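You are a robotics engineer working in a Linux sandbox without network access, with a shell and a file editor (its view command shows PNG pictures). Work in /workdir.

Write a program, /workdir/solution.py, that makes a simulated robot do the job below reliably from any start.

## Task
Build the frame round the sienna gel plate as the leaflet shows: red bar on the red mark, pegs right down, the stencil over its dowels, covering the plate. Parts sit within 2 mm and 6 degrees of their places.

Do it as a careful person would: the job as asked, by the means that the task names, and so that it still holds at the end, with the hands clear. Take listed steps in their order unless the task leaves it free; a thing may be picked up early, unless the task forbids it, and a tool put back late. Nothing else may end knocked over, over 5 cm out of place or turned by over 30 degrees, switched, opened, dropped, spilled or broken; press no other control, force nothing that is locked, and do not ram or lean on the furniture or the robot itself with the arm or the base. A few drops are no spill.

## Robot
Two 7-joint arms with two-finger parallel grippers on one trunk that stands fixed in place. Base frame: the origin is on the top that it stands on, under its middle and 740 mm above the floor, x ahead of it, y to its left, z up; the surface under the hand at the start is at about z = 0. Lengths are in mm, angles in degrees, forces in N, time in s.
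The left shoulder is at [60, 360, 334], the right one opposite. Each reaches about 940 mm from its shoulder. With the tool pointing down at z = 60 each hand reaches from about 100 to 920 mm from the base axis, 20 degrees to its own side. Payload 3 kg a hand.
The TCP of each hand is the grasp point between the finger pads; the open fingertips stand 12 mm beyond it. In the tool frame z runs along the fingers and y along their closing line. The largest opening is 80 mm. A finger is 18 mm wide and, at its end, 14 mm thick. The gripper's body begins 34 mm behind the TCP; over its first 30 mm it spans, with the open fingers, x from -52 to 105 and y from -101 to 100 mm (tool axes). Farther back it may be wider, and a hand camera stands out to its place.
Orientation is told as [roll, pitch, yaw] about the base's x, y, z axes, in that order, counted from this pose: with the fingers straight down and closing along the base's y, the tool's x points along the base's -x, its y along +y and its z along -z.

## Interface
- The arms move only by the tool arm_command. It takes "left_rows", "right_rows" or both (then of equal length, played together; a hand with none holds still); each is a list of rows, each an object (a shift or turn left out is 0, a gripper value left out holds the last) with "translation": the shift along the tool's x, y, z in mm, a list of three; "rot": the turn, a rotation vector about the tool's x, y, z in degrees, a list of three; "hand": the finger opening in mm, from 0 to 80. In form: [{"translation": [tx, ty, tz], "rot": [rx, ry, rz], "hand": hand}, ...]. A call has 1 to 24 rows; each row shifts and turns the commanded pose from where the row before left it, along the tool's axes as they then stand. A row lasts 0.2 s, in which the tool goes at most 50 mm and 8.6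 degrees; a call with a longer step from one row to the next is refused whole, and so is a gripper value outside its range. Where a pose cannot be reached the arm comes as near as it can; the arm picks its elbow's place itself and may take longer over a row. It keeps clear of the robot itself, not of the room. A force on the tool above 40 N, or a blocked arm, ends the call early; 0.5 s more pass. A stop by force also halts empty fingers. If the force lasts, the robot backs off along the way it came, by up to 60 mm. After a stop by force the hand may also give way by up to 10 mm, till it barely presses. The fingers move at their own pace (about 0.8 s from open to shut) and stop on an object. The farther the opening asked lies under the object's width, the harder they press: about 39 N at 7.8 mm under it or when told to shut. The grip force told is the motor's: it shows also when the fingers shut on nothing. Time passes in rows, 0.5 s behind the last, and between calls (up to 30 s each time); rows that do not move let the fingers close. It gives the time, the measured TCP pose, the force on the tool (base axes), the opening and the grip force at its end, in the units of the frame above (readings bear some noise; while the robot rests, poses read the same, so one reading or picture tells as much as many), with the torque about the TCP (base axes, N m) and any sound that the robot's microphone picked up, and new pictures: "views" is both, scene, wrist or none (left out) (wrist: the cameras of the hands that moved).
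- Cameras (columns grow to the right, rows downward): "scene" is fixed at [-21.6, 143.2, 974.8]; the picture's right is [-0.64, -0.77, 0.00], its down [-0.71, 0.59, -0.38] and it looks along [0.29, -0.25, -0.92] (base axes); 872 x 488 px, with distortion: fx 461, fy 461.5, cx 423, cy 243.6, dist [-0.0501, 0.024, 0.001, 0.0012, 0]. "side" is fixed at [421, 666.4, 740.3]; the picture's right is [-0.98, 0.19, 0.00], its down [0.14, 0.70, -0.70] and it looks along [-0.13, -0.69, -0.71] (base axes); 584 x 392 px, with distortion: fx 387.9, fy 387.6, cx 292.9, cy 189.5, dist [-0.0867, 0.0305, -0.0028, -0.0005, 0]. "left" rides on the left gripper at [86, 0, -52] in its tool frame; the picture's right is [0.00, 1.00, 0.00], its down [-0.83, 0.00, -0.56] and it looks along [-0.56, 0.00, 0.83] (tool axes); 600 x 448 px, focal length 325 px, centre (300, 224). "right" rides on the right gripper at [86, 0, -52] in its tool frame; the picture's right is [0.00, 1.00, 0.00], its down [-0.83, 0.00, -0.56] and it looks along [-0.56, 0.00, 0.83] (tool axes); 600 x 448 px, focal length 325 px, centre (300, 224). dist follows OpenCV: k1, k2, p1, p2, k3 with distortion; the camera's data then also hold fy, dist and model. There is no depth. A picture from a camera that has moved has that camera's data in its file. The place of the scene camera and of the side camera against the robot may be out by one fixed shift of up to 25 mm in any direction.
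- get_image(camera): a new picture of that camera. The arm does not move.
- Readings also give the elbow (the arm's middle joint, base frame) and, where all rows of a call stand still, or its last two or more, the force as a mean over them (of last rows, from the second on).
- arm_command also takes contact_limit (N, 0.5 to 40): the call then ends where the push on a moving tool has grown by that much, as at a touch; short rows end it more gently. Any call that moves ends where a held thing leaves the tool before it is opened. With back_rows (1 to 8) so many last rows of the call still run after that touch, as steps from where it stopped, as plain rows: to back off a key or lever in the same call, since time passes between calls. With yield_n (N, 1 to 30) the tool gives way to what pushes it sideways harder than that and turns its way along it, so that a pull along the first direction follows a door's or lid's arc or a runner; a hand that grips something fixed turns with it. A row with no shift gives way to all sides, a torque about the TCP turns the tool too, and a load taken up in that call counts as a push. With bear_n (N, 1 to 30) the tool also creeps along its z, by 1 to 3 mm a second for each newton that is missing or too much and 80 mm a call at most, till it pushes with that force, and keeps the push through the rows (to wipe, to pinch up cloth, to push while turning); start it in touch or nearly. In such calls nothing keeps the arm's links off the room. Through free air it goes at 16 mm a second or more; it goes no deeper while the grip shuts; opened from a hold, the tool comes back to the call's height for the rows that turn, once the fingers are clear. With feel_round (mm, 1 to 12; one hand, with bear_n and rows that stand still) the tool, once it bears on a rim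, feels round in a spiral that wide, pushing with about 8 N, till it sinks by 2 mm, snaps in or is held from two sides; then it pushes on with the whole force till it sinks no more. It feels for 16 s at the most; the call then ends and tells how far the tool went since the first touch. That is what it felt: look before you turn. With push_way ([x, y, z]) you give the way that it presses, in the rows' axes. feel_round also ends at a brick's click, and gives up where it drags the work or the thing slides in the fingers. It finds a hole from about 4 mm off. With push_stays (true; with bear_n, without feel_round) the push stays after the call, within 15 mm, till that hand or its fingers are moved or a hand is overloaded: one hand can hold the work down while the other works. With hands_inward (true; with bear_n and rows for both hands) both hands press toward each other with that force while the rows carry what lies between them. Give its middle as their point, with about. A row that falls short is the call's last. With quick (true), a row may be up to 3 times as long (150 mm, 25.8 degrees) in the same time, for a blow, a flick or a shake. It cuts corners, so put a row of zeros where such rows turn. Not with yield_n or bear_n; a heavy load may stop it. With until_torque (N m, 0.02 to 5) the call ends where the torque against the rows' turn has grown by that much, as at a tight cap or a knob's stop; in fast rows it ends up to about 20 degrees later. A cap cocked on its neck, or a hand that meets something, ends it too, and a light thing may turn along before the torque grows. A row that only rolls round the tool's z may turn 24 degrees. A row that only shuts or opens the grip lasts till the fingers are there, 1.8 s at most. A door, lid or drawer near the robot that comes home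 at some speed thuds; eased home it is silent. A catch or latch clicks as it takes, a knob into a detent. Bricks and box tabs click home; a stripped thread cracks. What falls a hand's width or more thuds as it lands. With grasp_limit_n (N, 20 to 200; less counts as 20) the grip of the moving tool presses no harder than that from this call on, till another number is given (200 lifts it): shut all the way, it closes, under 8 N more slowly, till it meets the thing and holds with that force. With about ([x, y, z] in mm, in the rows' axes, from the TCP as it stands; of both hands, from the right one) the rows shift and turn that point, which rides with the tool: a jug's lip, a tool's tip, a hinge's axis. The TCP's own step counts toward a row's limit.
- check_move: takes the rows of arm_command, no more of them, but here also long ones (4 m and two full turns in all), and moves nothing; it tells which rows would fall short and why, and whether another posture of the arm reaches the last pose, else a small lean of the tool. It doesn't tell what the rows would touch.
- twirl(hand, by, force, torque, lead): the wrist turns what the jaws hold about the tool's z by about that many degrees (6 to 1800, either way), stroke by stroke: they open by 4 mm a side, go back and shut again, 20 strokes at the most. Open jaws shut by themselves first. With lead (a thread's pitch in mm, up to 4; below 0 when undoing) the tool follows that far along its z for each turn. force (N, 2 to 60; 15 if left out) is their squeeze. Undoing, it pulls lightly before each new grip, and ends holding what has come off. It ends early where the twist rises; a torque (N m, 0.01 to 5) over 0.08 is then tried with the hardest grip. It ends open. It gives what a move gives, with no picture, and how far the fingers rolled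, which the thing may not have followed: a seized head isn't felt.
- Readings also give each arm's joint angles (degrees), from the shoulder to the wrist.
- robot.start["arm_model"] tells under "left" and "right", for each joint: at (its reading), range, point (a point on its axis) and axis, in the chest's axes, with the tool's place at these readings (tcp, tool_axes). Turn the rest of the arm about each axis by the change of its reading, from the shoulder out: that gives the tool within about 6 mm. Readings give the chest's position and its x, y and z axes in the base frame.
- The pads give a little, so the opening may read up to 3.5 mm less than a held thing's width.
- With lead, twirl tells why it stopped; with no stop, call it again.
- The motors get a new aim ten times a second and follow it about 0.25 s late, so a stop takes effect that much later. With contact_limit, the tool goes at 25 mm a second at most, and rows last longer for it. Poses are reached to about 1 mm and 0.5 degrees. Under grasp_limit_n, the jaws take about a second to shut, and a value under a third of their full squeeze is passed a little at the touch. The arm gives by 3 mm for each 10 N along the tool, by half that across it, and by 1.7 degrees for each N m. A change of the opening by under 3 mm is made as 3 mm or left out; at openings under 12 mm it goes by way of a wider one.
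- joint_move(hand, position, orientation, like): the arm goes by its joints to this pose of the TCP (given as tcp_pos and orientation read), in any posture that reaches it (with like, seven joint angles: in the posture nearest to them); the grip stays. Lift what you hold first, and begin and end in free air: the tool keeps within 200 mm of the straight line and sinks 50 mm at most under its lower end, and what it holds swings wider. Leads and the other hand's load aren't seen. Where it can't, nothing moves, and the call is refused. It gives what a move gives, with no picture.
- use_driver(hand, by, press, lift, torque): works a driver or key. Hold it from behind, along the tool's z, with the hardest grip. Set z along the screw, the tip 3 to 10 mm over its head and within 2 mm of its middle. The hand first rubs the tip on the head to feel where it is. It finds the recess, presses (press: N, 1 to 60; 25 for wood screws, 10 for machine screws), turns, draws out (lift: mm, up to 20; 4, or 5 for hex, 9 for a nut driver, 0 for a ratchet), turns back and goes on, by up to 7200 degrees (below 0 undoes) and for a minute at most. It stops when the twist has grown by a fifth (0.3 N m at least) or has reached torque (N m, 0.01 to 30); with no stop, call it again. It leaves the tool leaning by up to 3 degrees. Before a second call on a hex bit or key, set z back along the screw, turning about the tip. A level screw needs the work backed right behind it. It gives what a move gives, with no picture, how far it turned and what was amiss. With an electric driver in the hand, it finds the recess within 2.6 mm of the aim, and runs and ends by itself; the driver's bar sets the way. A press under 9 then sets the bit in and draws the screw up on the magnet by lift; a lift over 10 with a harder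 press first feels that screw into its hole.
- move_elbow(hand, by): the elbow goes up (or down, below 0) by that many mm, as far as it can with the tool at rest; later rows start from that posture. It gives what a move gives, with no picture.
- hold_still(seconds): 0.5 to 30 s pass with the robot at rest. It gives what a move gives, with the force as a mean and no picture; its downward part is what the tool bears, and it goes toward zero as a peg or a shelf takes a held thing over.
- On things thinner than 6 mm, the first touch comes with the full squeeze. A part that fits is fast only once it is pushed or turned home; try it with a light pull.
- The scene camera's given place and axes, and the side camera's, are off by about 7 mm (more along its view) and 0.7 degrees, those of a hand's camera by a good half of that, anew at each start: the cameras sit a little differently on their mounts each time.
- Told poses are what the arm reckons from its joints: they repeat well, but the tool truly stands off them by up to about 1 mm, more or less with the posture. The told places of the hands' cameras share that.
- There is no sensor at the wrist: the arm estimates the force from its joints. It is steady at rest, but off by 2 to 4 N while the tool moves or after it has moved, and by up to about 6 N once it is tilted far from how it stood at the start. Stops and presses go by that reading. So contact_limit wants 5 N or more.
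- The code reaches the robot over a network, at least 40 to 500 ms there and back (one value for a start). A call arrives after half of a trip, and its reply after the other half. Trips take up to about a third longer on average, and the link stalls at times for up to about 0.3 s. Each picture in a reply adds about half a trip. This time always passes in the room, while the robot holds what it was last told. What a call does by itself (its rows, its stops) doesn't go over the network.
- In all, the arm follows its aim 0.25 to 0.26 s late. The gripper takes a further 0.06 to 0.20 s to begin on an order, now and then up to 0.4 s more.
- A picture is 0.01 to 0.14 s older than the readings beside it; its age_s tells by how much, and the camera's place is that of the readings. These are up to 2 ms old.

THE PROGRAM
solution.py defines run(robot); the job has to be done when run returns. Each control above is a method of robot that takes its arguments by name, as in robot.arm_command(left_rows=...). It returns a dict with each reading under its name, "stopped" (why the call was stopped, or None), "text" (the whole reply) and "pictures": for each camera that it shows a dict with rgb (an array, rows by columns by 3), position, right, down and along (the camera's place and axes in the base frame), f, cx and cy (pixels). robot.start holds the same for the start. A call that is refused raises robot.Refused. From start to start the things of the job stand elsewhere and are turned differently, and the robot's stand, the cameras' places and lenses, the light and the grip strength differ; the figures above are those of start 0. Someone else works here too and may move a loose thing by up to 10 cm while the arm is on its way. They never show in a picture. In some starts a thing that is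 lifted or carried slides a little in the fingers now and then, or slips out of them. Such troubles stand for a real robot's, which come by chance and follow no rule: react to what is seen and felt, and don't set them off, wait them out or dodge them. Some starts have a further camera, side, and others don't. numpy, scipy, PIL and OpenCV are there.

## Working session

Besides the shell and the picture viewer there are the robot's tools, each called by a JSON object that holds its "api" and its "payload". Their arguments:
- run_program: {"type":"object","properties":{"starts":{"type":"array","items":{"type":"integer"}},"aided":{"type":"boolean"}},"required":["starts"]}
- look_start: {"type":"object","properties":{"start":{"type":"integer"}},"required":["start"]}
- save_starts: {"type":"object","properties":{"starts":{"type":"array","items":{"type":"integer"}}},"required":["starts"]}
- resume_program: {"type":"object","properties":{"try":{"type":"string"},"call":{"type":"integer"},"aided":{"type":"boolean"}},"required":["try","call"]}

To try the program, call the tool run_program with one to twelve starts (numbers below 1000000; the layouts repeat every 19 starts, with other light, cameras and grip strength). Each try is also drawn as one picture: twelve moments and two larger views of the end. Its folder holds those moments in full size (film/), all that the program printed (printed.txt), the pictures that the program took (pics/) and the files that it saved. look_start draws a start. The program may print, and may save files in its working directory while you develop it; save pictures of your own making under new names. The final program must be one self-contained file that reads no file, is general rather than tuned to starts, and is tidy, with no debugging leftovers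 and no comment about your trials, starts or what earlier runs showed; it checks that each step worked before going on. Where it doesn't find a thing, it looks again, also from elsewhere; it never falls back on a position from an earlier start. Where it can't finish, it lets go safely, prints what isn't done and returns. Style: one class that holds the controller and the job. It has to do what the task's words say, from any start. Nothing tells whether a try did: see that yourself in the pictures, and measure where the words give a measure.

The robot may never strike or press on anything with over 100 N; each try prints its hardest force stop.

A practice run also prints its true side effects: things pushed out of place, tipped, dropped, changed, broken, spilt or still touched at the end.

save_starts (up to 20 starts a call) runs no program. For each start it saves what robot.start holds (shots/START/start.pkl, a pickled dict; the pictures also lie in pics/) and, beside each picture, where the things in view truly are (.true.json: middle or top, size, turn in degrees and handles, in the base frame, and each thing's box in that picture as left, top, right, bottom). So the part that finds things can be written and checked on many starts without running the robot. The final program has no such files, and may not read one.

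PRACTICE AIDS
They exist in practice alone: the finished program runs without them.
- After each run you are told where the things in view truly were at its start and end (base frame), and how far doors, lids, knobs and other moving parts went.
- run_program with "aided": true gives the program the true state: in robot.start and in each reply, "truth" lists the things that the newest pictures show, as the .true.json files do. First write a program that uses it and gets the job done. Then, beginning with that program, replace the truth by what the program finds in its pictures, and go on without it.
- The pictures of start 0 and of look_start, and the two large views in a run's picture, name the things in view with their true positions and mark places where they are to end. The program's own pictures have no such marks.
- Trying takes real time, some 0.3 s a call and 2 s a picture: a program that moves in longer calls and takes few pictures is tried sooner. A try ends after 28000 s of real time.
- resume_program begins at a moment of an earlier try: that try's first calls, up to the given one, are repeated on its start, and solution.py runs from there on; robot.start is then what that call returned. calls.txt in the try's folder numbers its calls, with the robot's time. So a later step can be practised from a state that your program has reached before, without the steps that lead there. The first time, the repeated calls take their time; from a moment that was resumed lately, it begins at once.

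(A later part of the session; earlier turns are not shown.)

{"api": "run_program", "payload": {"starts": [157,158,159,160,161,162,163,164,165,166,167,168]}}

```text
start 157: the program ran to its end; ended at 718 s after 382 calls; force stops 0; side effects: none; picture: runs/062_start157/film.png
truly, at the start (base frame, mm): dark side bar middle [385.0, 183.0, 22.0], turned -88.0 degrees; dark side bar middle [385.0, -167.0, 22.0], turned -92.0 degrees; pale front bar middle [385.0, -227.0, 20.0], turned 1.0 degrees; red back bar middle [385.0, -287.0, 20.0], turned -1.0 degrees; yellow peg middle [245.0, -167.0, 30.0], turned -90.0 degrees; yellow peg middle [245.0, -217.0, 30.0], turned -90.0 degrees; yellow peg middle [245.0, -267.0, 30.0], turned -90.0 degrees; yellow peg middle [245.0, -317.0, 30.0], turned -90.0 degrees; register dowel middle [271.0, 203.0, 30.0], turned -175.0 degrees; register dowel middle [282.0, 299.0, 30.0], turned 34.0 degrees; framed pebble stencil middle [393.0, 297.0, 19.0], turned -89.0 degrees; frame leaflet middle [620.0, 8.0, 133.0], turned -90.0 degrees; frame project board middle [355.0, 8.0, 16.0], turned -90.0 degrees
truly, at the end (base frame, mm): dark side bar middle [320.0, 97.0, 31.0], turned -90.0 degrees; dark side bar middle [320.0, -83.0, 31.0], turned -90.0 degrees; pale front bar middle [256.0, 7.0, 32.0], turned 90.0 degrees; red back bar middle [384.0, 7.0, 32.0], turned 90.0 degrees; yellow peg middle [384.0, 97.0, 34.0], turned -91.0 degrees; yellow peg middle [256.0, -83.0, 34.0], turned -90.0 degrees; yellow peg middle [256.0, 97.0, 34.0], turned -95.0 degrees; yellow peg middle [384.0, -83.0, 34.0], turned -90.0 degrees; register dowel middle [384.0, -33.0, 42.0], turned -175.0 degrees; register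 dowel middle [384.0, 47.0, 42.0], turned 31.0 degrees; framed pebble stencil middle [337.0, 7.0, 47.0], turned -90.0 degrees; teal t-shirt middle [329.0, -496.0, 32.0], its own corners (two of the hem, then the upper outer ends) [[241.0, -504.0, 2.0], [314.0, -491.0, 1.0], [374.0, -594.0, 1.0], [270.0, -420.0, 1.0]], the middle of its top edge [416.0, -519.0, 2.0], 21% lying open; spotted cloth middle [332.0, 521.0, 15.0], its own corners [[468.0, 591.0, 1.0], [253.0, 601.0, 1.0], [205.0, 443.0, 1.0], [448.0, 453.0, 2.0]], 38% lying open
Fitting a side bar: the side bar rests otherwise than it seemed
The frame is built.

start 158: the program ran to its end; ended at 805 s after 449 calls; force stops 0; side effects: none; picture: runs/062_start158/film.png
truly, at the start (base frame, mm): dark side bar middle [383.0, 203.0, 22.0], turned 91.0 degrees; dark side bar middle [385.0, -167.0, 22.0], turned -92.0 degrees; pale front bar middle [385.0, -227.0, 20.0], turned 1.0 degrees; red back bar middle [385.0, -287.0, 20.0], turned -1.0 degrees; yellow peg middle [245.0, -167.0, 30.0], turned -90.0 degrees; yellow peg middle [245.0, -217.0, 30.0], turned -90.0 degrees; yellow peg middle [245.0, -267.0, 30.0], turned -90.0 degrees; yellow peg middle [245.0, -317.0, 30.0], turned -90.0 degrees; register dowel middle [263.0, 212.0, 30.0], turned 85.0 degrees; register dowel middle [245.0, 258.0, 30.0], turned -90.0 degrees; framed pebble stencil middle [397.0, 323.0, 19.0], turned 148.0 degrees; frame leaflet middle [620.0, 8.0, 133.0], turned -90.0 degrees; frame project board middle [355.0, 8.0, 16.0], turned -90.0 degrees; teal t-shirt middle [329.0, -496.0, 32.0], its own corners (two of the hem, then the upper outer ends) [[242.0, -503.0, 2.0], [314.0, -491.0, 1.0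], [374.0, -594.0, 1.0], [270.0, -420.0, 1.0]], the middle of its top edge [416.0, -519.0, 2.0], 21% lying open; spotted cloth middle [332.0, 521.0, 15.0], its own corners [[468.0, 591.0, 1.0], [253.0, 601.0, 1.0], [205.0, 443.0, 1.0], [448.0, 453.0, 2.0]], 38% lying open; gel plate base middle [320.0, 8.0, 26.0], turned -90.0 degrees
truly, at the end (base frame, mm): dark side bar middle [319.0, 98.0, 31.0], turned 90.0 degrees; dark side bar middle [320.0, -82.0, 31.0], turned -90.0 degrees; pale front bar middle [255.0, 7.0, 32.0], turned 90.0 degrees; red back bar middle [383.0, 8.0, 32.0], turned 90.0 degrees; yellow peg middle [383.0, 98.0, 34.0], turned -90.0 degrees; yellow peg middle [256.0, -83.0, 34.0], turned -90.0 degrees; yellow peg middle [255.0, 98.0, 34.0], turned -75.0 degrees; yellow peg middle [384.0, -82.0, 34.0], turned -90.0 degrees; register dowel middle [383.0, -32.0, 42.0], turned 91.0 degrees; register dowel middle [384.0, 48.0, 42.0], turned -85.0 degrees; framed pebble stencil middle [336.0, 7.0, 47.0], turned -90.0 degrees; teal t-shirt middle [329.0, -496.0, 32.0], its own corners (two of the hem, then the upper outer ends) [[242.0, -503.0, 2.0], [314.0, -491.0, 1.0], [374.0, -594.0, 1.0], [270.0, -420.0, 1.0]], the middle of its top edge [416.0, -519.0, 2.0], 21% lying open; spotted cloth middle [332.0, 521.0, 15.0], its own corners [[468.0, 591.0, 1.0], [253.0, 601.0, 1.0], [205.0, 443.0, 1.0], [448.0, 453.0, 2.0]], 38% lying open
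Fitting a dowel: stopped in row 9 (right hand): the held thing left the tool; the commanded pose is now the measured one
Fitting a dowel: stopped in row 19 (right hand): the held thing left the tool; the commanded pose is now the measured one
Fitting a stencil: the stencil is not where it was seen
The frame is built.

start 159: the program ran to its end; ended at 758 s after 401 calls; force stops 0; side effects: none; picture: runs/062_start159/film.png
truly, at the start (base frame, mm): dark side bar middle [370.0, 174.0, 22.0], turned -94.0 degrees; dark side bar middle [385.0, -167.0, 22.0], turned -92.0 degrees; pale front bar middle [385.0, -227.0, 20.0], turned 1.0 degrees; red back bar middle [385.0, -287.0, 20.0], turned -1.0 degrees; yellow peg middle [245.0, -167.0, 30.0], turned -90.0 degrees; yellow peg middle [245.0, -217.0, 30.0], turned -90.0 degrees; yellow peg middle [245.0, -267.0, 30.0], turned -90.0 degrees; yellow peg middle [245.0, -317.0, 30.0], turned -90.0 degrees; register dowel middle [187.0, 173.0, 6.0], turned -92.0 degrees; register dowel middle [187.0, 294.0, 18.0], turned -29.0 degrees; framed pebble stencil middle [393.0, 297.0, 19.0], turned -89.0 degrees; frame leaflet middle [620.0, 8.0, 133.0], turned -90.0 degrees; teal t-shirt middle [329.0, -496.0, 32.0], its own corners (two of the hem, then the upper outer ends) [[241.0, -504.0, 2.0], [314.0, -491.0, 1.0], [374.0, -594.0, 1.0], [270.0, -420.0, 1.0]], the middle of its top edge [416.0, -519.0, 2.0], 21% lying open
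truly, at the end (base frame, mm): dark side bar middle [320.0, 98.0, 31.0], turned -90.0 degrees; dark side bar middle [320.0, -82.0, 31.0], turned -90.0 degrees; pale front bar middle [256.0, 8.0, 32.0], turned 90.0 degrees; red back bar middle [384.0, 8.0, 32.0], turned 90.0 degrees; yellow peg middle [384.0, 98.0, 34.0], turned -90.0 degrees; yellow peg middle [256.0, -82.0, 34.0], turned -90.0 degrees; yellow peg middle [256.0, 98.0, 34.0], turned -75.0 degrees; yellow peg middle [384.0, -82.0, 34.0], turned -90.0 degrees; register dowel middle [384.0, 47.0, 42.0], turned 34.0 degrees; register dowel middle [384.0, -32.0, 42.0], turned -29.0 degrees; framed pebble stencil middle [337.0, 7.0, 47.0], turned -90.0 degrees; teal t-shirt middle [329.0, -496.0, 32.0], its own corners (two of the hem, then the upper outer ends) [[241.0, -504.0, 2.0], [314.0, -491.0, 1.0], [374.0, -594.0, 1.0], [270.0, -420.0, 1.0]], the middle of its top edge [416.0, -519.0, 2.0], 21% lying open; spotted cloth middle [332.0, 521.0, 15.0], its own corners [[468.0, 591.0, 1.0], [253.0, 601.0, 1.0], [205.0, 443.0, 1.0], [448.0, 453.0, 2.0]], 38% lying open
The frame is built.

start 160: the program ran to its end; ended at 814 s after 440 calls; force stops 0; side effects: none; picture: runs/062_start160/film.png
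truly, at the start (base frame, mm): dark side bar middle [381.0, 170.0, 22.0], turned -85.0 degrees; dark side bar middle [385.0, -167.0, 22.0], turned -92.0 degrees; pale front bar middle [385.0, -227.0, 20.0], turned 1.0 degrees; red back bar middle [401.0, -292.0, 20.0], turned 15.0 degrees; yellow peg middle [245.0, -167.0, 30.0], turned -90.0 degrees; yellow peg middle [245.0, -217.0, 30.0], turned -90.0 degrees; yellow peg middle [245.0, -267.0, 30.0], turned -90.0 degrees; yellow peg middle [245.0, -317.0, 30.0], turned -90.0 degrees; register dowel middle [158.0, 142.0, 18.0], turned -83.0 degrees; register dowel middle [188.0, 283.0, 18.0], turned 80.0 degrees; framed pebble stencil middle [356.0, 312.0, 19.0], turned -148.0 degrees; frame leaflet middle [620.0, 8.0, 133.0], turned -90.0 degrees; teal t-shirt middle [329.0, -496.0, 32.0], its own corners (two of the hem, then the upper outer ends) [[241.0, -504.0, 2.0], [314.0, -491.0, 1.0], [374.0, -594.0, 1.0], [270.0, -420.0, 1.0]], the middle of its top edge [416.0, -519.0, 2.0], 21% lying open; frame project board middle [355.0, 8.0, 16.0], turned -90.0 degrees; gel plate base middle [320.0, 8.0, 26.0], turned -90.0 degrees
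truly, at the end (base frame, mm): dark side bar middle [319.0, 97.0, 31.0], turned -90.0 degrees; dark side bar middle [320.0, -83.0, 31.0], turned -90.0 degrees; pale front bar middle [256.0, 7.0, 32.0], turned 90.0 degrees; red back bar middle [383.0, 7.0, 32.0], turned 90.0 degrees; yellow peg middle [383.0, 97.0, 34.0], turned -90.0 degrees; yellow peg middle [256.0, -83.0, 34.0], turned -89.0 degrees; yellow peg middle [256.0, 97.0, 34.0], turned -77.0 degrees; yellow peg middle [384.0, -83.0, 34.0], turned -90.0 degrees; register dowel middle [383.0, 47.0, 42.0], turned -159.0 degrees; register dowel middle [383.0, -33.0, 42.0], turned 79.0 degrees; framed pebble stencil middle [336.0, 7.0, 47.0], turned -90.0 degrees; teal t-shirt middle [329.0, -496.0, 32.0], its own corners (two of the hem, then the upper outer ends) [[241.0, -504.0, 2.0], [314.0, -491.0, 1.0], [374.0, -594.0, 1.0], [270.0, -420.0, 1.0]], the middle of its top edge [416.0, -519.0, 2.0], 21% lying open; spotted cloth middle [332.0, 521.0, 15.0], its own corners [[468.0, 591.0, 1.0], [253.0, 601.0, 1.0], [205.0, 443.0, 1.0], [448.0, 453.0, 2.0]], 38% lying open
Fitting a red bar: stopped in row 4 (left hand): the held thing left the tool; the commanded pose is now the measured one
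Fitting a dowel: stopped in row 11 (right hand): the held thing left the tool; the commanded pose is now the measured one
The frame is built.

start 161: the program ran to its end; ended at 805 s after 400 calls; force stops 0; side effects: none; picture: runs/062_start161/film.png
truly, at the start (base frame, mm): dark side bar middle [385.0, 183.0, 22.0], turned -88.0 degrees; dark side bar middle [385.0, -167.0, 22.0], turned -92.0 degrees; pale front bar middle [385.0, -227.0, 20.0], turned 1.0 degrees; red back bar middle [385.0, -287.0, 20.0], turned -1.0 degrees; yellow peg middle [245.0, -167.0, 30.0], turned -90.0 degrees; yellow peg middle [245.0, -217.0, 30.0], turned -90.0 degrees; yellow peg middle [245.0, -267.0, 30.0], turned -90.0 degrees; yellow peg middle [245.0, -317.0, 30.0], turned -90.0 degrees; register dowel middle [195.0, 173.0, 18.0], turned -33.0 degrees; register dowel middle [289.0, 298.0, 30.0], turned 103.0 degrees; framed pebble stencil middle [413.0, 316.0, 19.0], turned -159.0 degrees; frame leaflet middle [620.0, 8.0, 133.0], turned -90.0 degrees; teal t-shirt middle [329.0, -496.0, 32.0], its own corners (two of the hem, then the upper outer ends) [[241.0, -504.0, 2.0], [314.0, -491.0, 1.0], [374.0, -594.0, 1.0], [270.0, -420.0, 1.0]], the middle of its top edge [416.0, -519.0, 2.0], 21% lying open; frame project board middle [355.0, 8.0, 16.0], turned -90.0 degrees; gel plate base middle [320.0, 8.0, 26.0], turned -90.0 degrees
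truly, at the end (base frame, mm): dark side bar middle [319.0, 98.0, 31.0], turned -90.0 degrees; dark side bar middle [319.0, -83.0, 31.0], turned -90.0 degrees; pale front bar middle [255.0, 7.0, 32.0], turned 90.0 degrees; red back bar middle [383.0, 8.0, 32.0], turned 90.0 degrees; yellow peg middle [384.0, 98.0, 34.0], turned -90.0 degrees; yellow peg middle [255.0, -83.0, 34.0], turned -90.0 degrees; yellow peg middle [255.0, 97.0, 34.0], turned -75.0 degrees; yellow peg middle [383.0, -83.0, 34.0], turned -91.0 degrees; register dowel middle [384.0, -32.0, 42.0], turned -33.0 degrees; register dowel middle [383.0, 47.0, 42.0], turned 103.0 degrees; framed pebble stencil middle [336.0, 7.0, 47.0], turned -90.0 degrees; teal t-shirt middle [329.0, -496.0, 32.0], its own corners (two of the hem, then the upper outer ends) [[241.0, -504.0, 2.0], [314.0, -491.0, 1.0], [374.0, -594.0, 1.0], [270.0, -420.0, 1.0]], the middle of its top edge [416.0, -519.0, 2.0], 21% lying open; spotted cloth middle [332.0, 521.0, 15.0], its own corners [[468.0, 591.0, 1.0], [253.0, 601.0, 1.0], [205.0, 443.0, 1.0], [448.0, 453.0, 2.0]], 38% lying open
Fitting a side bar: stopped in row 3 (right hand): the force on the tool changed by as much as was asked; the commanded pose now lies on the row's line, as far along as the tool got
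Fitting a side bar: the side bar is not where it was seen
Fitting a side bar: the side bar rests otherwise than it seemed
The frame is built.

start 162: the program ran to its end; ended at 674 s after 372 calls; force stops 0; side effects: none; picture: runs/062_start162/film.png
truly, at the start (base frame, mm): dark side bar middle [367.0, 210.0, 22.0], turned 93.0 degrees; dark side bar middle [385.0, -167.0, 22.0], turned -92.0 degrees; pale front bar middle [385.0, -227.0, 20.0], turned 1.0 degrees; red back bar middle [419.0, -301.0, 20.0], turned -171.0 degrees; yellow peg middle [245.0, -167.0, 30.0], turned -90.0 degrees; yellow peg middle [245.0, -217.0, 30.0], turned -90.0 degrees; yellow peg middle [245.0, -267.0, 30.0], turned -90.0 degrees; yellow peg middle [245.0, -317.0, 30.0], turned -90.0 degrees; register dowel middle [171.0, 174.0, 18.0], turned 99.0 degrees; register dowel middle [167.0, 273.0, 18.0], turned 1.0 degrees; framed pebble stencil middle [408.0, 346.0, 27.0], turned -11.0 degrees; frame leaflet middle [620.0, 8.0, 133.0], turned -90.0 degrees; gel plate base middle [320.0, 8.0, 26.0], turned -90.0 degrees; frame project board middle [355.0, 8.0, 16.0], turned -90.0 degrees; spotted cloth middle [332.0, 521.0, 15.0], its own corners [[468.0, 591.0, 1.0], [253.0, 601.0, 1.0], [205.0, 443.0, 1.0], [448.0, 453.0, 2.0]], 38% lying open
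truly, at the end (base frame, mm): dark side bar middle [320.0, 97.0, 31.0], turned 90.0 degrees; dark side bar middle [320.0, -83.0, 31.0], turned -90.0 degrees; pale front bar middle [256.0, 7.0, 32.0], turned 90.0 degrees; red back bar middle [384.0, 7.0, 32.0], turned -90.0 degrees; yellow peg middle [384.0, 97.0, 34.0], turned -90.0 degrees; yellow peg middle [256.0, -83.0, 34.0], turned -89.0 degrees; yellow peg middle [256.0, 97.0, 34.0], turned -90.0 degrees; yellow peg middle [384.0, -83.0, 34.0], turned -90.0 degrees; register dowel middle [384.0, -33.0, 42.0], turned 99.0 degrees; register dowel middle [384.0, 46.0, 42.0], turned 1.0 degrees; framed pebble stencil middle [337.0, 7.0, 47.0], turned -90.0 degrees; teal t-shirt middle [329.0, -496.0, 32.0], its own corners (two of the hem, then the upper outer ends) [[241.0, -504.0, 2.0], [314.0, -491.0, 1.0], [374.0, -594.0, 1.0], [270.0, -420.0, 1.0]], the middle of its top edge [416.0, -519.0, 2.0], 21% lying open; spotted cloth middle [332.0, 521.0, 15.0], its own corners [[468.0, 591.0, 1.0], [253.0, 601.0, 1.0], [205.0, 443.0, 1.0], [448.0, 453.0, 2.0]], 38% lying open
The frame is built.

start 163: the program ran to its end; ended at 691 s after 381 calls; force stops 0; side effects: none; picture: runs/062_start163/film.png
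truly, at the start (base frame, mm): dark side bar middle [385.0, 183.0, 22.0], turned -88.0 degrees; dark side bar middle [403.0, -167.0, 22.0], turned 97.0 degrees; pale front bar middle [385.0, -227.0, 20.0], turned 1.0 degrees; red back bar middle [385.0, -287.0, 20.0], turned -1.0 degrees; yellow peg middle [245.0, -167.0, 30.0], turned -90.0 degrees; yellow peg middle [245.0, -217.0, 30.0], turned -90.0 degrees; yellow peg middle [245.0, -267.0, 30.0], turned -90.0 degrees; yellow peg middle [245.0, -317.0, 30.0], turned -90.0 degrees; register dowel middle [214.0, 154.0, 30.0], turned -22.0 degrees; register dowel middle [234.0, 292.0, 30.0], turned -59.0 degrees; framed pebble stencil middle [403.0, 301.0, 19.0], turned 99.0 degrees; frame leaflet middle [620.0, 8.0, 133.0], turned -90.0 degrees; frame project board middle [355.0, 8.0, 16.0], turned -90.0 degrees; gel plate base middle [320.0, 8.0, 26.0], turned -90.0 degrees; teal t-shirt middle [329.0, -496.0, 32.0], its own corners (two of the hem, then the upper outer ends) [[241.0, -504.0, 2.0], [314.0, -491.0, 1.0], [374.0, -594.0, 1.0], [270.0, -420.0, 1.0]], the middle of its top edge [416.0, -519.0, 2.0], 21% lying open
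truly, at the end (base frame, mm): dark side bar middle [320.0, 98.0, 31.0], turned -90.0 degrees; dark side bar middle [321.0, -82.0, 31.0], turned 90.0 degrees; pale front bar middle [257.0, 7.0, 32.0], turned 90.0 degrees; red back bar middle [384.0, 7.0, 32.0], turned 90.0 degrees; yellow peg middle [384.0, 98.0, 34.0], turned -91.0 degrees; yellow peg middle [257.0, -82.0, 34.0], turned -90.0 degrees; yellow peg middle [257.0, 97.0, 34.0], turned -75.0 degrees; yellow peg middle [385.0, -82.0, 34.0], turned -90.0 degrees; register dowel middle [384.0, -33.0, 42.0], turned -22.0 degrees; register dowel middle [384.0, 47.0, 42.0], turned -58.0 degrees; framed pebble stencil middle [337.0, 7.0, 47.0], turned -90.0 degrees; teal t-shirt middle [329.0, -496.0, 32.0], its own corners (two of the hem, then the upper outer ends) [[241.0, -504.0, 2.0], [314.0, -491.0, 1.0], [374.0, -594.0, 1.0], [270.0, -420.0, 1.0]], the middle of its top edge [416.0, -519.0, 2.0], 21% lying open; spotted cloth middle [332.0, 521.0, 15.0], its own corners [[468.0, 591.0, 1.0], [253.0, 601.0, 1.0], [205.0, 443.0, 1.0], [448.0, 453.0, 2.0]], 38% lying open
The frame is built.

start 164: the program ran to its end; ended at 682 s after 378 calls; force stops 0; side effects: none; picture: runs/062_start164/film.png
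truly, at the start (base frame, mm): dark side bar middle [385.0, 183.0, 22.0], turned -88.0 degrees; dark side bar middle [385.0, -167.0, 22.0], turned -92.0 degrees; pale front bar middle [385.0, -227.0, 20.0], turned 1.0 degrees; red back bar middle [385.0, -287.0, 20.0], turned -1.0 degrees; yellow peg middle [245.0, -167.0, 30.0], turned -90.0 degrees; yellow peg middle [245.0, -217.0, 30.0], turned -90.0 degrees; yellow peg middle [245.0, -267.0, 30.0], turned -90.0 degrees; yellow peg middle [245.0, -317.0, 30.0], turned -90.0 degrees; register dowel middle [284.0, 222.0, 30.0], turned -55.0 degrees; register dowel middle [240.0, 297.0, 30.0], turned -136.0 degrees; framed pebble stencil middle [424.0, 362.0, 22.0], turned 1.0 degrees; frame leaflet middle [620.0, 8.0, 133.0], turned -90.0 degrees; frame project board middle [355.0, 8.0, 16.0], turned -90.0 degrees; gel plate base middle [320.0, 8.0, 26.0], turned -90.0 degrees
truly, at the end (base frame, mm): dark side bar middle [320.0, 98.0, 31.0], turned -90.0 degrees; dark side bar middle [320.0, -82.0, 31.0], turned -90.0 degrees; pale front bar middle [256.0, 8.0, 32.0], turned 90.0 degrees; red back bar middle [384.0, 7.0, 32.0], turned 90.0 degrees; yellow peg middle [384.0, 97.0, 34.0], turned -91.0 degrees; yellow peg middle [256.0, -82.0, 34.0], turned -90.0 degrees; yellow peg middle [256.0, 98.0, 34.0], turned -91.0 degrees; yellow peg middle [384.0, -82.0, 34.0], turned -90.0 degrees; register dowel middle [384.0, -33.0, 42.0], turned -59.0 degrees; register dowel middle [383.0, 47.0, 42.0], turned -137.0 degrees; framed pebble stencil middle [336.0, 6.0, 47.0], turned -90.0 degrees; teal t-shirt middle [329.0, -496.0, 32.0], its own corners (two of the hem, then the upper outer ends) [[241.0, -504.0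, 2.0], [314.0, -491.0, 1.0], [374.0, -594.0, 1.0], [270.0, -420.0, 1.0]], the middle of its top edge [416.0, -519.0, 2.0], 21% lying open; spotted cloth middle [332.0, 521.0, 15.0], its own corners [[468.0, 591.0, 1.0], [253.0, 601.0, 1.0], [205.0, 443.0, 1.0], [448.0, 449.0, 2.0]], 38% lying open
The frame is built.

start 165: the program ran to its end; ended at 787 s after 376 calls; force stops 0; side effects: none; picture: runs/062_start165/film.png
truly, at the start (base frame, mm): dark side bar middle [385.0, 183.0, 22.0], turned -88.0 degrees; dark side bar middle [385.0, -167.0, 22.0], turned -92.0 degrees; pale front bar middle [385.0, -227.0, 20.0], turned 1.0 degrees; red back bar middle [385.0, -287.0, 20.0], turned -1.0 degrees; yellow peg middle [245.0, -167.0, 30.0], turned -90.0 degrees; yellow peg middle [245.0, -217.0, 30.0], turned -90.0 degrees; yellow peg middle [245.0, -267.0, 30.0], turned -90.0 degrees; yellow peg middle [245.0, -317.0, 30.0], turned -90.0 degrees; register dowel middle [148.0, 141.0, 18.0], turned -40.0 degrees; register dowel middle [198.0, 258.0, 18.0], turned -14.0 degrees; framed pebble stencil middle [415.0, 303.0, 19.0], turned -140.0 degrees; frame leaflet middle [620.0, 8.0, 133.0], turned -90.0 degrees; gel plate base middle [320.0, 8.0, 26.0], turned -90.0 degrees; frame project board middle [355.0, 8.0, 16.0], turned -90.0 degrees; teal t-shirt middle [329.0, -496.0, 32.0], its own corners (two of the hem, then the upper outer ends) [[241.0, -504.0, 2.0], [314.0, -491.0, 1.0], [374.0, -594.0, 1.0], [270.0, -420.0, 1.0]], the middle of its top edge [416.0, -519.0, 2.0], 21% lying open; spotted cloth middle [332.0, 521.0, 15.0], its own corners [[468.0, 591.0, 1.0], [253.0, 601.0, 1.0], [205.0, 443.0, 1.0], [448.0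, 453.0, 2.0]], 38% lying open
truly, at the end (base frame, mm): dark side bar middle [320.0, 97.0, 31.0], turned -90.0 degrees; dark side bar middle [320.0, -83.0, 31.0], turned -90.0 degrees; pale front bar middle [256.0, 8.0, 32.0], turned 90.0 degrees; red back bar middle [383.0, 7.0, 32.0], turned 90.0 degrees; yellow peg middle [384.0, 97.0, 34.0], turned -90.0 degrees; yellow peg middle [256.0, -82.0, 34.0], turned -90.0 degrees; yellow peg middle [256.0, 97.0, 34.0], turned -90.0 degrees; yellow peg middle [383.0, -83.0, 34.0], turned -90.0 degrees; register dowel middle [383.0, -33.0, 42.0], turned -40.0 degrees; register dowel middle [384.0, 47.0, 42.0], turned -13.0 degrees; framed pebble stencil middle [337.0, 7.0, 47.0], turned -90.0 degrees; teal t-shirt middle [329.0, -496.0, 32.0], its own corners (two of the hem, then the upper outer ends) [[241.0, -504.0, 2.0], [314.0, -491.0, 1.0], [374.0, -594.0, 1.0], [270.0, -420.0, 1.0]], the middle of its top edge [416.0, -519.0, 2.0], 21% lying open; spotted cloth middle [332.0, 521.0, 15.0], its own corners [[468.0, 591.0, 1.0], [253.0, 601.0, 1.0], [205.0, 443.0, 1.0], [448.0, 453.0, 2.0]], 38% lying open
The frame is built.

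start 166: the program ran to its end; ended at 879 s after 418 calls; force stops 0; side effects: none; picture: runs/062_start166/film.png
truly, at the start (base frame, mm): dark side bar middle [420.0, 118.0, 22.0], turned -96.0 degrees; dark side bar middle [385.0, -267.0, 22.0], turned -92.0 degrees; pale front bar middle [385.0, -327.0, 20.0], turned 1.0 degrees; red back bar middle [414.0, -418.0, 20.0], turned 161.0 degrees; yellow peg middle [245.0, -267.0, 30.0], turned -90.0 degrees; yellow peg middle [245.0, -317.0, 30.0], turned -90.0 degrees; yellow peg middle [245.0, -367.0, 30.0], turned -90.0 degrees; yellow peg middle [245.0, -417.0, 30.0], turned -90.0 degrees; register dowel middle [245.0, 98.0, 30.0], turned -90.0 degrees; register dowel middle [279.0, 202.0, 30.0], turned -7.0 degrees; framed pebble stencil middle [486.0, 219.0, 19.0], turned 94.0 degrees; frame leaflet middle [620.0, -92.0, 133.0], turned -90.0 degrees; teal t-shirt middle [329.0, -596.0, 32.0], its own corners (two of the hem, then the upper outer ends) [[241.0, -604.0, 2.0], [314.0, -591.0, 1.0], [374.0, -694.0, 1.0], [270.0, -520.0, 1.0]], the middle of its top edge [416.0, -619.0, 2.0], 21% lying open; frame project board middle [355.0, -92.0, 16.0], turned -90.0 degrees; gel plate base middle [320.0, -92.0, 26.0], turned -90.0 degrees
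truly, at the end (base frame, mm): dark side bar middle [320.0, -3.0, 31.0], turned -90.0 degrees; dark side bar middle [320.0, -183.0, 31.0], turned -90.0 degrees; pale front bar middle [256.0, -93.0, 32.0], turned 90.0 degrees; red back bar middle [384.0, -93.0, 32.0], turned -90.0 degrees; yellow peg middle [384.0, -3.0, 34.0], turned -91.0 degrees; yellow peg middle [256.0, -182.0, 34.0], turned -90.0 degrees; yellow peg middle [256.0, -3.0, 34.0], turned -105.0 degrees; yellow peg middle [384.0, -183.0, 34.0], turned -90.0 degrees; register dowel middle [384.0, -133.0, 42.0], turned -89.0 degrees; register dowel middle [384.0, -53.0, 42.0], turned -9.0 degrees; framed pebble stencil middle [336.0, -93.0, 47.0], turned -90.0 degrees; teal t-shirt middle [329.0, -596.0, 32.0], its own corners (two of the hem, then the upper outer ends) [[241.0, -604.0, 2.0], [314.0, -591.0, 1.0], [374.0, -694.0, 1.0], [270.0, -520.0, 1.0]], the middle of its top edge [416.0, -619.0, 2.0], 21% lying open; spotted cloth middle [332.0, 421.0, 15.0], its own corners [[468.0, 491.0, 1.0], [253.0, 501.0, 1.0], [205.0, 343.0, 1.0], [448.0, 353.0, 2.0]], 38% lying open
Fitting a stencil: stopped in row 5 (right hand): the held thing left the tool; the commanded pose is now the measured one
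The frame is built.

start 167: the program ran to its end; ended at 737 s after 388 calls; force stops 0; side effects: none; picture: runs/062_start167/film.png
truly, at the start (base frame, mm): dark side bar middle [385.0, 83.0, 22.0], turned -88.0 degrees; dark side bar middle [385.0, -267.0, 22.0], turned -92.0 degrees; pale front bar middle [385.0, -327.0, 20.0], turned 1.0 degrees; red back bar middle [385.0, -387.0, 20.0], turned -1.0 degrees; yellow peg middle [245.0, -267.0, 30.0], turned -90.0 degrees; yellow peg middle [245.0, -317.0, 30.0], turned -90.0 degrees; yellow peg middle [245.0, -367.0, 30.0], turned -90.0 degrees; yellow peg middle [258.0, -455.0, 30.0], turned 46.0 degrees; register dowel middle [177.0, 57.0, 18.0], turned 34.0 degrees; register dowel middle [170.0, 205.0, 18.0], turned 47.0 degrees; framed pebble stencil middle [404.0, 191.0, 19.0], turned -85.0 degrees; frame leaflet middle [620.0, -92.0, 133.0], turned -90.0 degrees; frame project board middle [355.0, -92.0, 16.0], turned -90.0 degrees; gel plate base middle [320.0, -92.0, 26.0], turned -90.0 degrees; teal t-shirt middle [329.0, -596.0, 32.0], its own corners (two of the hem, then the upper outer ends) [[241.0, -604.0, 2.0], [314.0, -591.0, 1.0], [374.0, -694.0, 1.0], [270.0, -520.0, 1.0]], the middle of its top edge [416.0, -619.0, 2.0], 21% lying open
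truly, at the end (base frame, mm): dark side bar middle [320.0, -2.0, 31.0], turned -90.0 degrees; dark side bar middle [320.0, -182.0, 31.0], turned -90.0 degrees; pale front bar middle [256.0, -92.0, 32.0], turned 90.0 degrees; red back bar middle [384.0, -93.0, 32.0], turned 90.0 degrees; yellow peg middle [384.0, -3.0, 34.0], turned -91.0 degrees; yellow peg middle [256.0, -182.0, 34.0], turned -90.0 degrees; yellow peg middle [256.0, -2.0, 34.0], turned -105.0 degrees; yellow peg middle [384.0, -183.0, 34.0], turned 46.0 degrees; register dowel middle [384.0, -133.0, 42.0], turned 36.0 degrees; register dowel middle [384.0, -53.0, 42.0], turned 46.0 degrees; framed pebble stencil middle [337.0, -92.0, 47.0], turned -90.0 degrees; teal t-shirt middle [329.0, -596.0, 32.0], its own corners (two of the hem, then the upper outer ends) [[241.0, -604.0, 2.0], [314.0, -591.0, 1.0], [374.0, -694.0, 1.0], [270.0, -520.0, 1.0]], the middle of its top edge [416.0, -619.0, 2.0], 21% lying open; spotted cloth middle [332.0, 421.0, 15.0], its own corners [[468.0, 491.0, 1.0], [253.0, 501.0, 1.0], [205.0, 343.0, 1.0], [448.0, 353.0, 2.0]], 38% lying open
The frame is built.

start 168: the program ran to its end; ended at 764 s after 440 calls; force stops 0; side effects: none; picture: runs/062_start168/film.png
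truly, at the start (base frame, mm): dark side bar middle [385.0, 33.0, 22.0], turned -88.0 degrees; dark side bar middle [385.0, -317.0, 22.0], turned -92.0 degrees; pale front bar middle [385.0, -377.0, 20.0], turned 1.0 degrees; red back bar middle [385.0, -437.0, 20.0], turned -1.0 degrees; yellow peg middle [245.0, -317.0, 30.0], turned -90.0 degrees; yellow peg middle [245.0, -367.0, 30.0], turned -90.0 degrees; yellow peg middle [245.0, -417.0, 30.0], turned -90.0 degrees; yellow peg middle [245.0, -467.0, 30.0], turned -90.0 degrees; register dowel middle [154.0, 22.0, 18.0], turned 72.0 degrees; register dowel middle [279.0, 143.0, 30.0], turned 37.0 degrees; framed pebble stencil middle [438.0, 151.0, 19.0], turned 8.0 degrees; frame leaflet middle [620.0, -142.0, 133.0], turned -90.0 degrees; teal t-shirt middle [329.0, -646.0, 32.0], its own corners (two of the hem, then the upper outer ends) [[242.0, -653.0, 2.0], [314.0, -641.0, 1.0], [374.0, -744.0, 1.0], [270.0, -570.0, 1.0]], the middle of its top edge [416.0, -669.0, 2.0], 21% lying open; frame project board middle [355.0, -142.0, 16.0], turned -90.0 degrees; gel plate base middle [320.0, -142.0, 26.0], turned -90.0 degrees
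truly, at the end (base frame, mm): dark side bar middle [320.0, -53.0, 31.0], turned -90.0 degrees; dark side bar middle [320.0, -233.0, 31.0], turned -90.0 degrees; pale front bar middle [256.0, -143.0, 32.0], turned 90.0 degrees; red back bar middle [384.0, -143.0, 32.0], turned 90.0 degrees; yellow peg middle [384.0, -52.0, 34.0], turned -90.0 degrees; yellow peg middle [257.0, -233.0, 34.0], turned -90.0 degrees; yellow peg middle [256.0, -53.0, 34.0], turned -89.0 degrees; yellow peg middle [384.0, -232.0, 34.0], turned -90.0 degrees; register dowel middle [384.0, -183.0, 42.0], turned 65.0 degrees; register dowel middle [384.0, -103.0, 42.0], turned 37.0 degrees; framed pebble stencil middle [337.0, -144.0, 47.0], turned -90.0 degrees; teal t-shirt middle [329.0, -646.0, 32.0], its own corners (two of the hem, then the upper outer ends) [[242.0, -653.0, 2.0], [314.0, -641.0, 1.0], [374.0, -744.0, 1.0], [270.0, -570.0, 1.0]], the middle of its top edge [416.0, -669.0, 2.0], 21% lying open; spotted cloth middle [332.0, 371.0, 15.0], its own corners [[468.0, 441.0, 1.0], [253.0, 451.0, 1.0], [205.0, 293.0, 1.0], [448.0, 303.0, 2.0]], 38% lying open
Fitting a peg: the left arm did not get where it was sent
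Fitting a dowel: stopped in row 21 (right hand): the held thing left the tool; the commanded pose is now the measured one
Fitting a stencil: the stencil is not where it was seen
The frame is built.
```

```bash
cd /workdir && cmp solution.py dev/final_062.py && echo same && ls runs/062_start164 runs/062_start164/film | head -40; for s in 157 158 160 161 166 168; do echo == $s; cat runs/062_start$s/printed.txt; done
```

```text
same
runs/062_start164:
calls.txt
film
film.png
pics
printed.txt
solution.py

runs/062_start164/film:
00_0s.png
01_24s.png
02_74s.png
03_102s.png
04_128s.png
05_165s.png
06_230s.png
07_288s.png
08_356s.png
09_441s.png
10_572s.png
11_682s.png
== 157
Fitting a side bar: the side bar rests otherwise than it seemed
The frame is built.
== 158
Fitting a dowel: stopped in row 9 (right hand): the held thing left the tool; the commanded pose is now the measured one
Fitting a dowel: stopped in row 19 (right hand): the held thing left the tool; the commanded pose is now the measured one
Fitting a stencil: the stencil is not where it was seen
The frame is built.
== 160
Fitting a red bar: stopped in row 4 (left hand): the held thing left the tool; the commanded pose is now the measured one
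Fitting a dowel: stopped in row 11 (right hand): the held thing left the tool; the commanded pose is now the measured one
The frame is built.
== 161
Fitting a side bar: stopped in row 3 (right hand): the force on the tool changed by as much as was asked; the commanded pose now lies on the row's line, as far along as the tool got
Fitting a side bar: the side bar is not where it was seen
Fitting a side bar: the side bar rests otherwise than it seemed
The frame is built.
== 166
Fitting a stencil: stopped in row 5 (right hand): the held thing left the tool; the commanded pose is now the measured one
The frame is built.
== 168
Fitting a peg: the left arm did not get where it was sent
Fitting a dowel: stopped in row 21 (right hand): the held thing left the tool; the commanded pose is now the measured one
Fitting a stencil: the stencil is not where it was seen
The frame is built.
```

View /workdir/runs/062_start168/film.png

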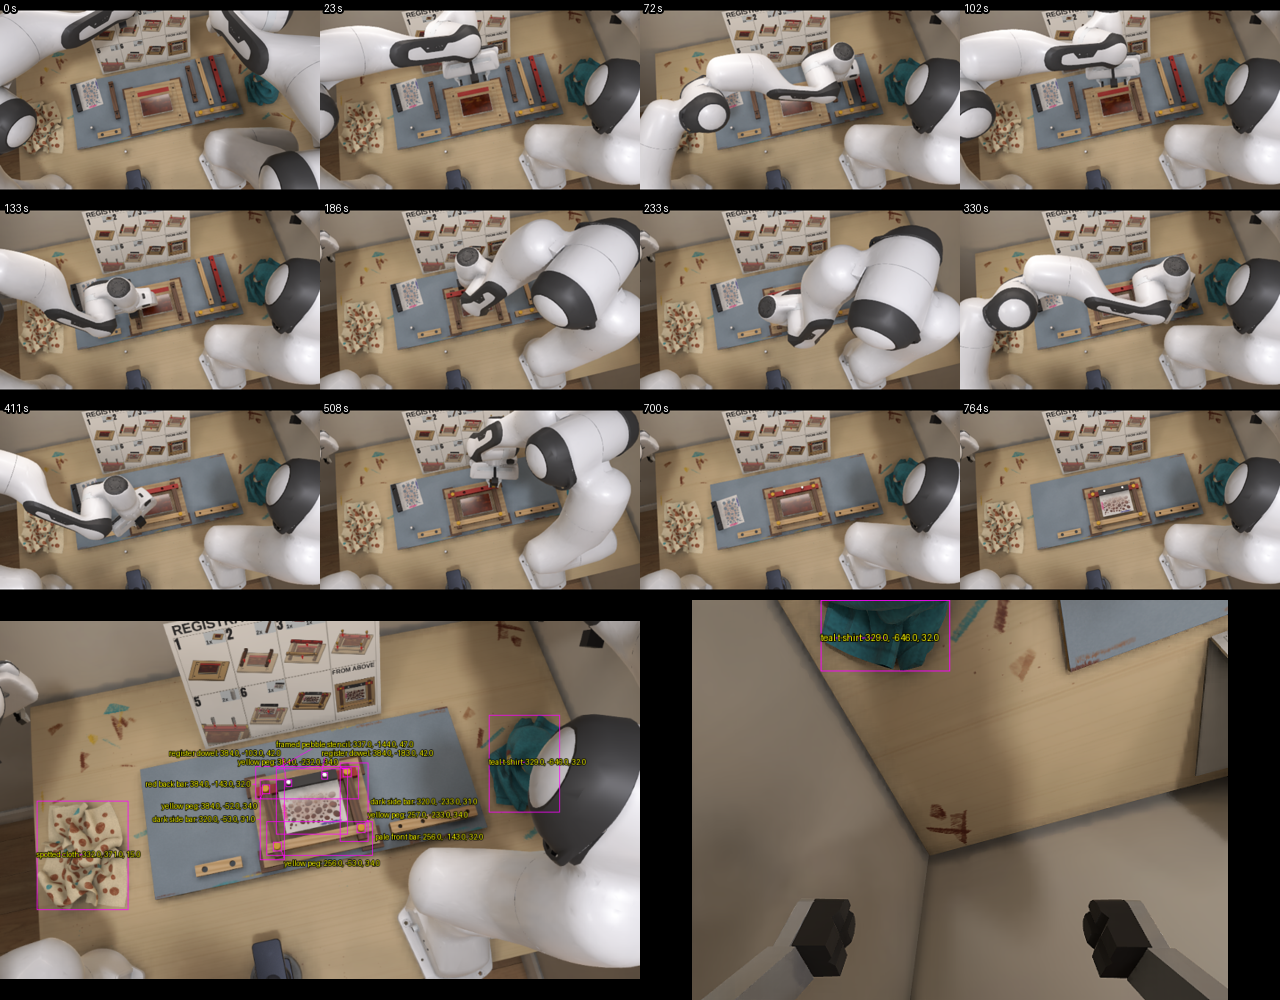

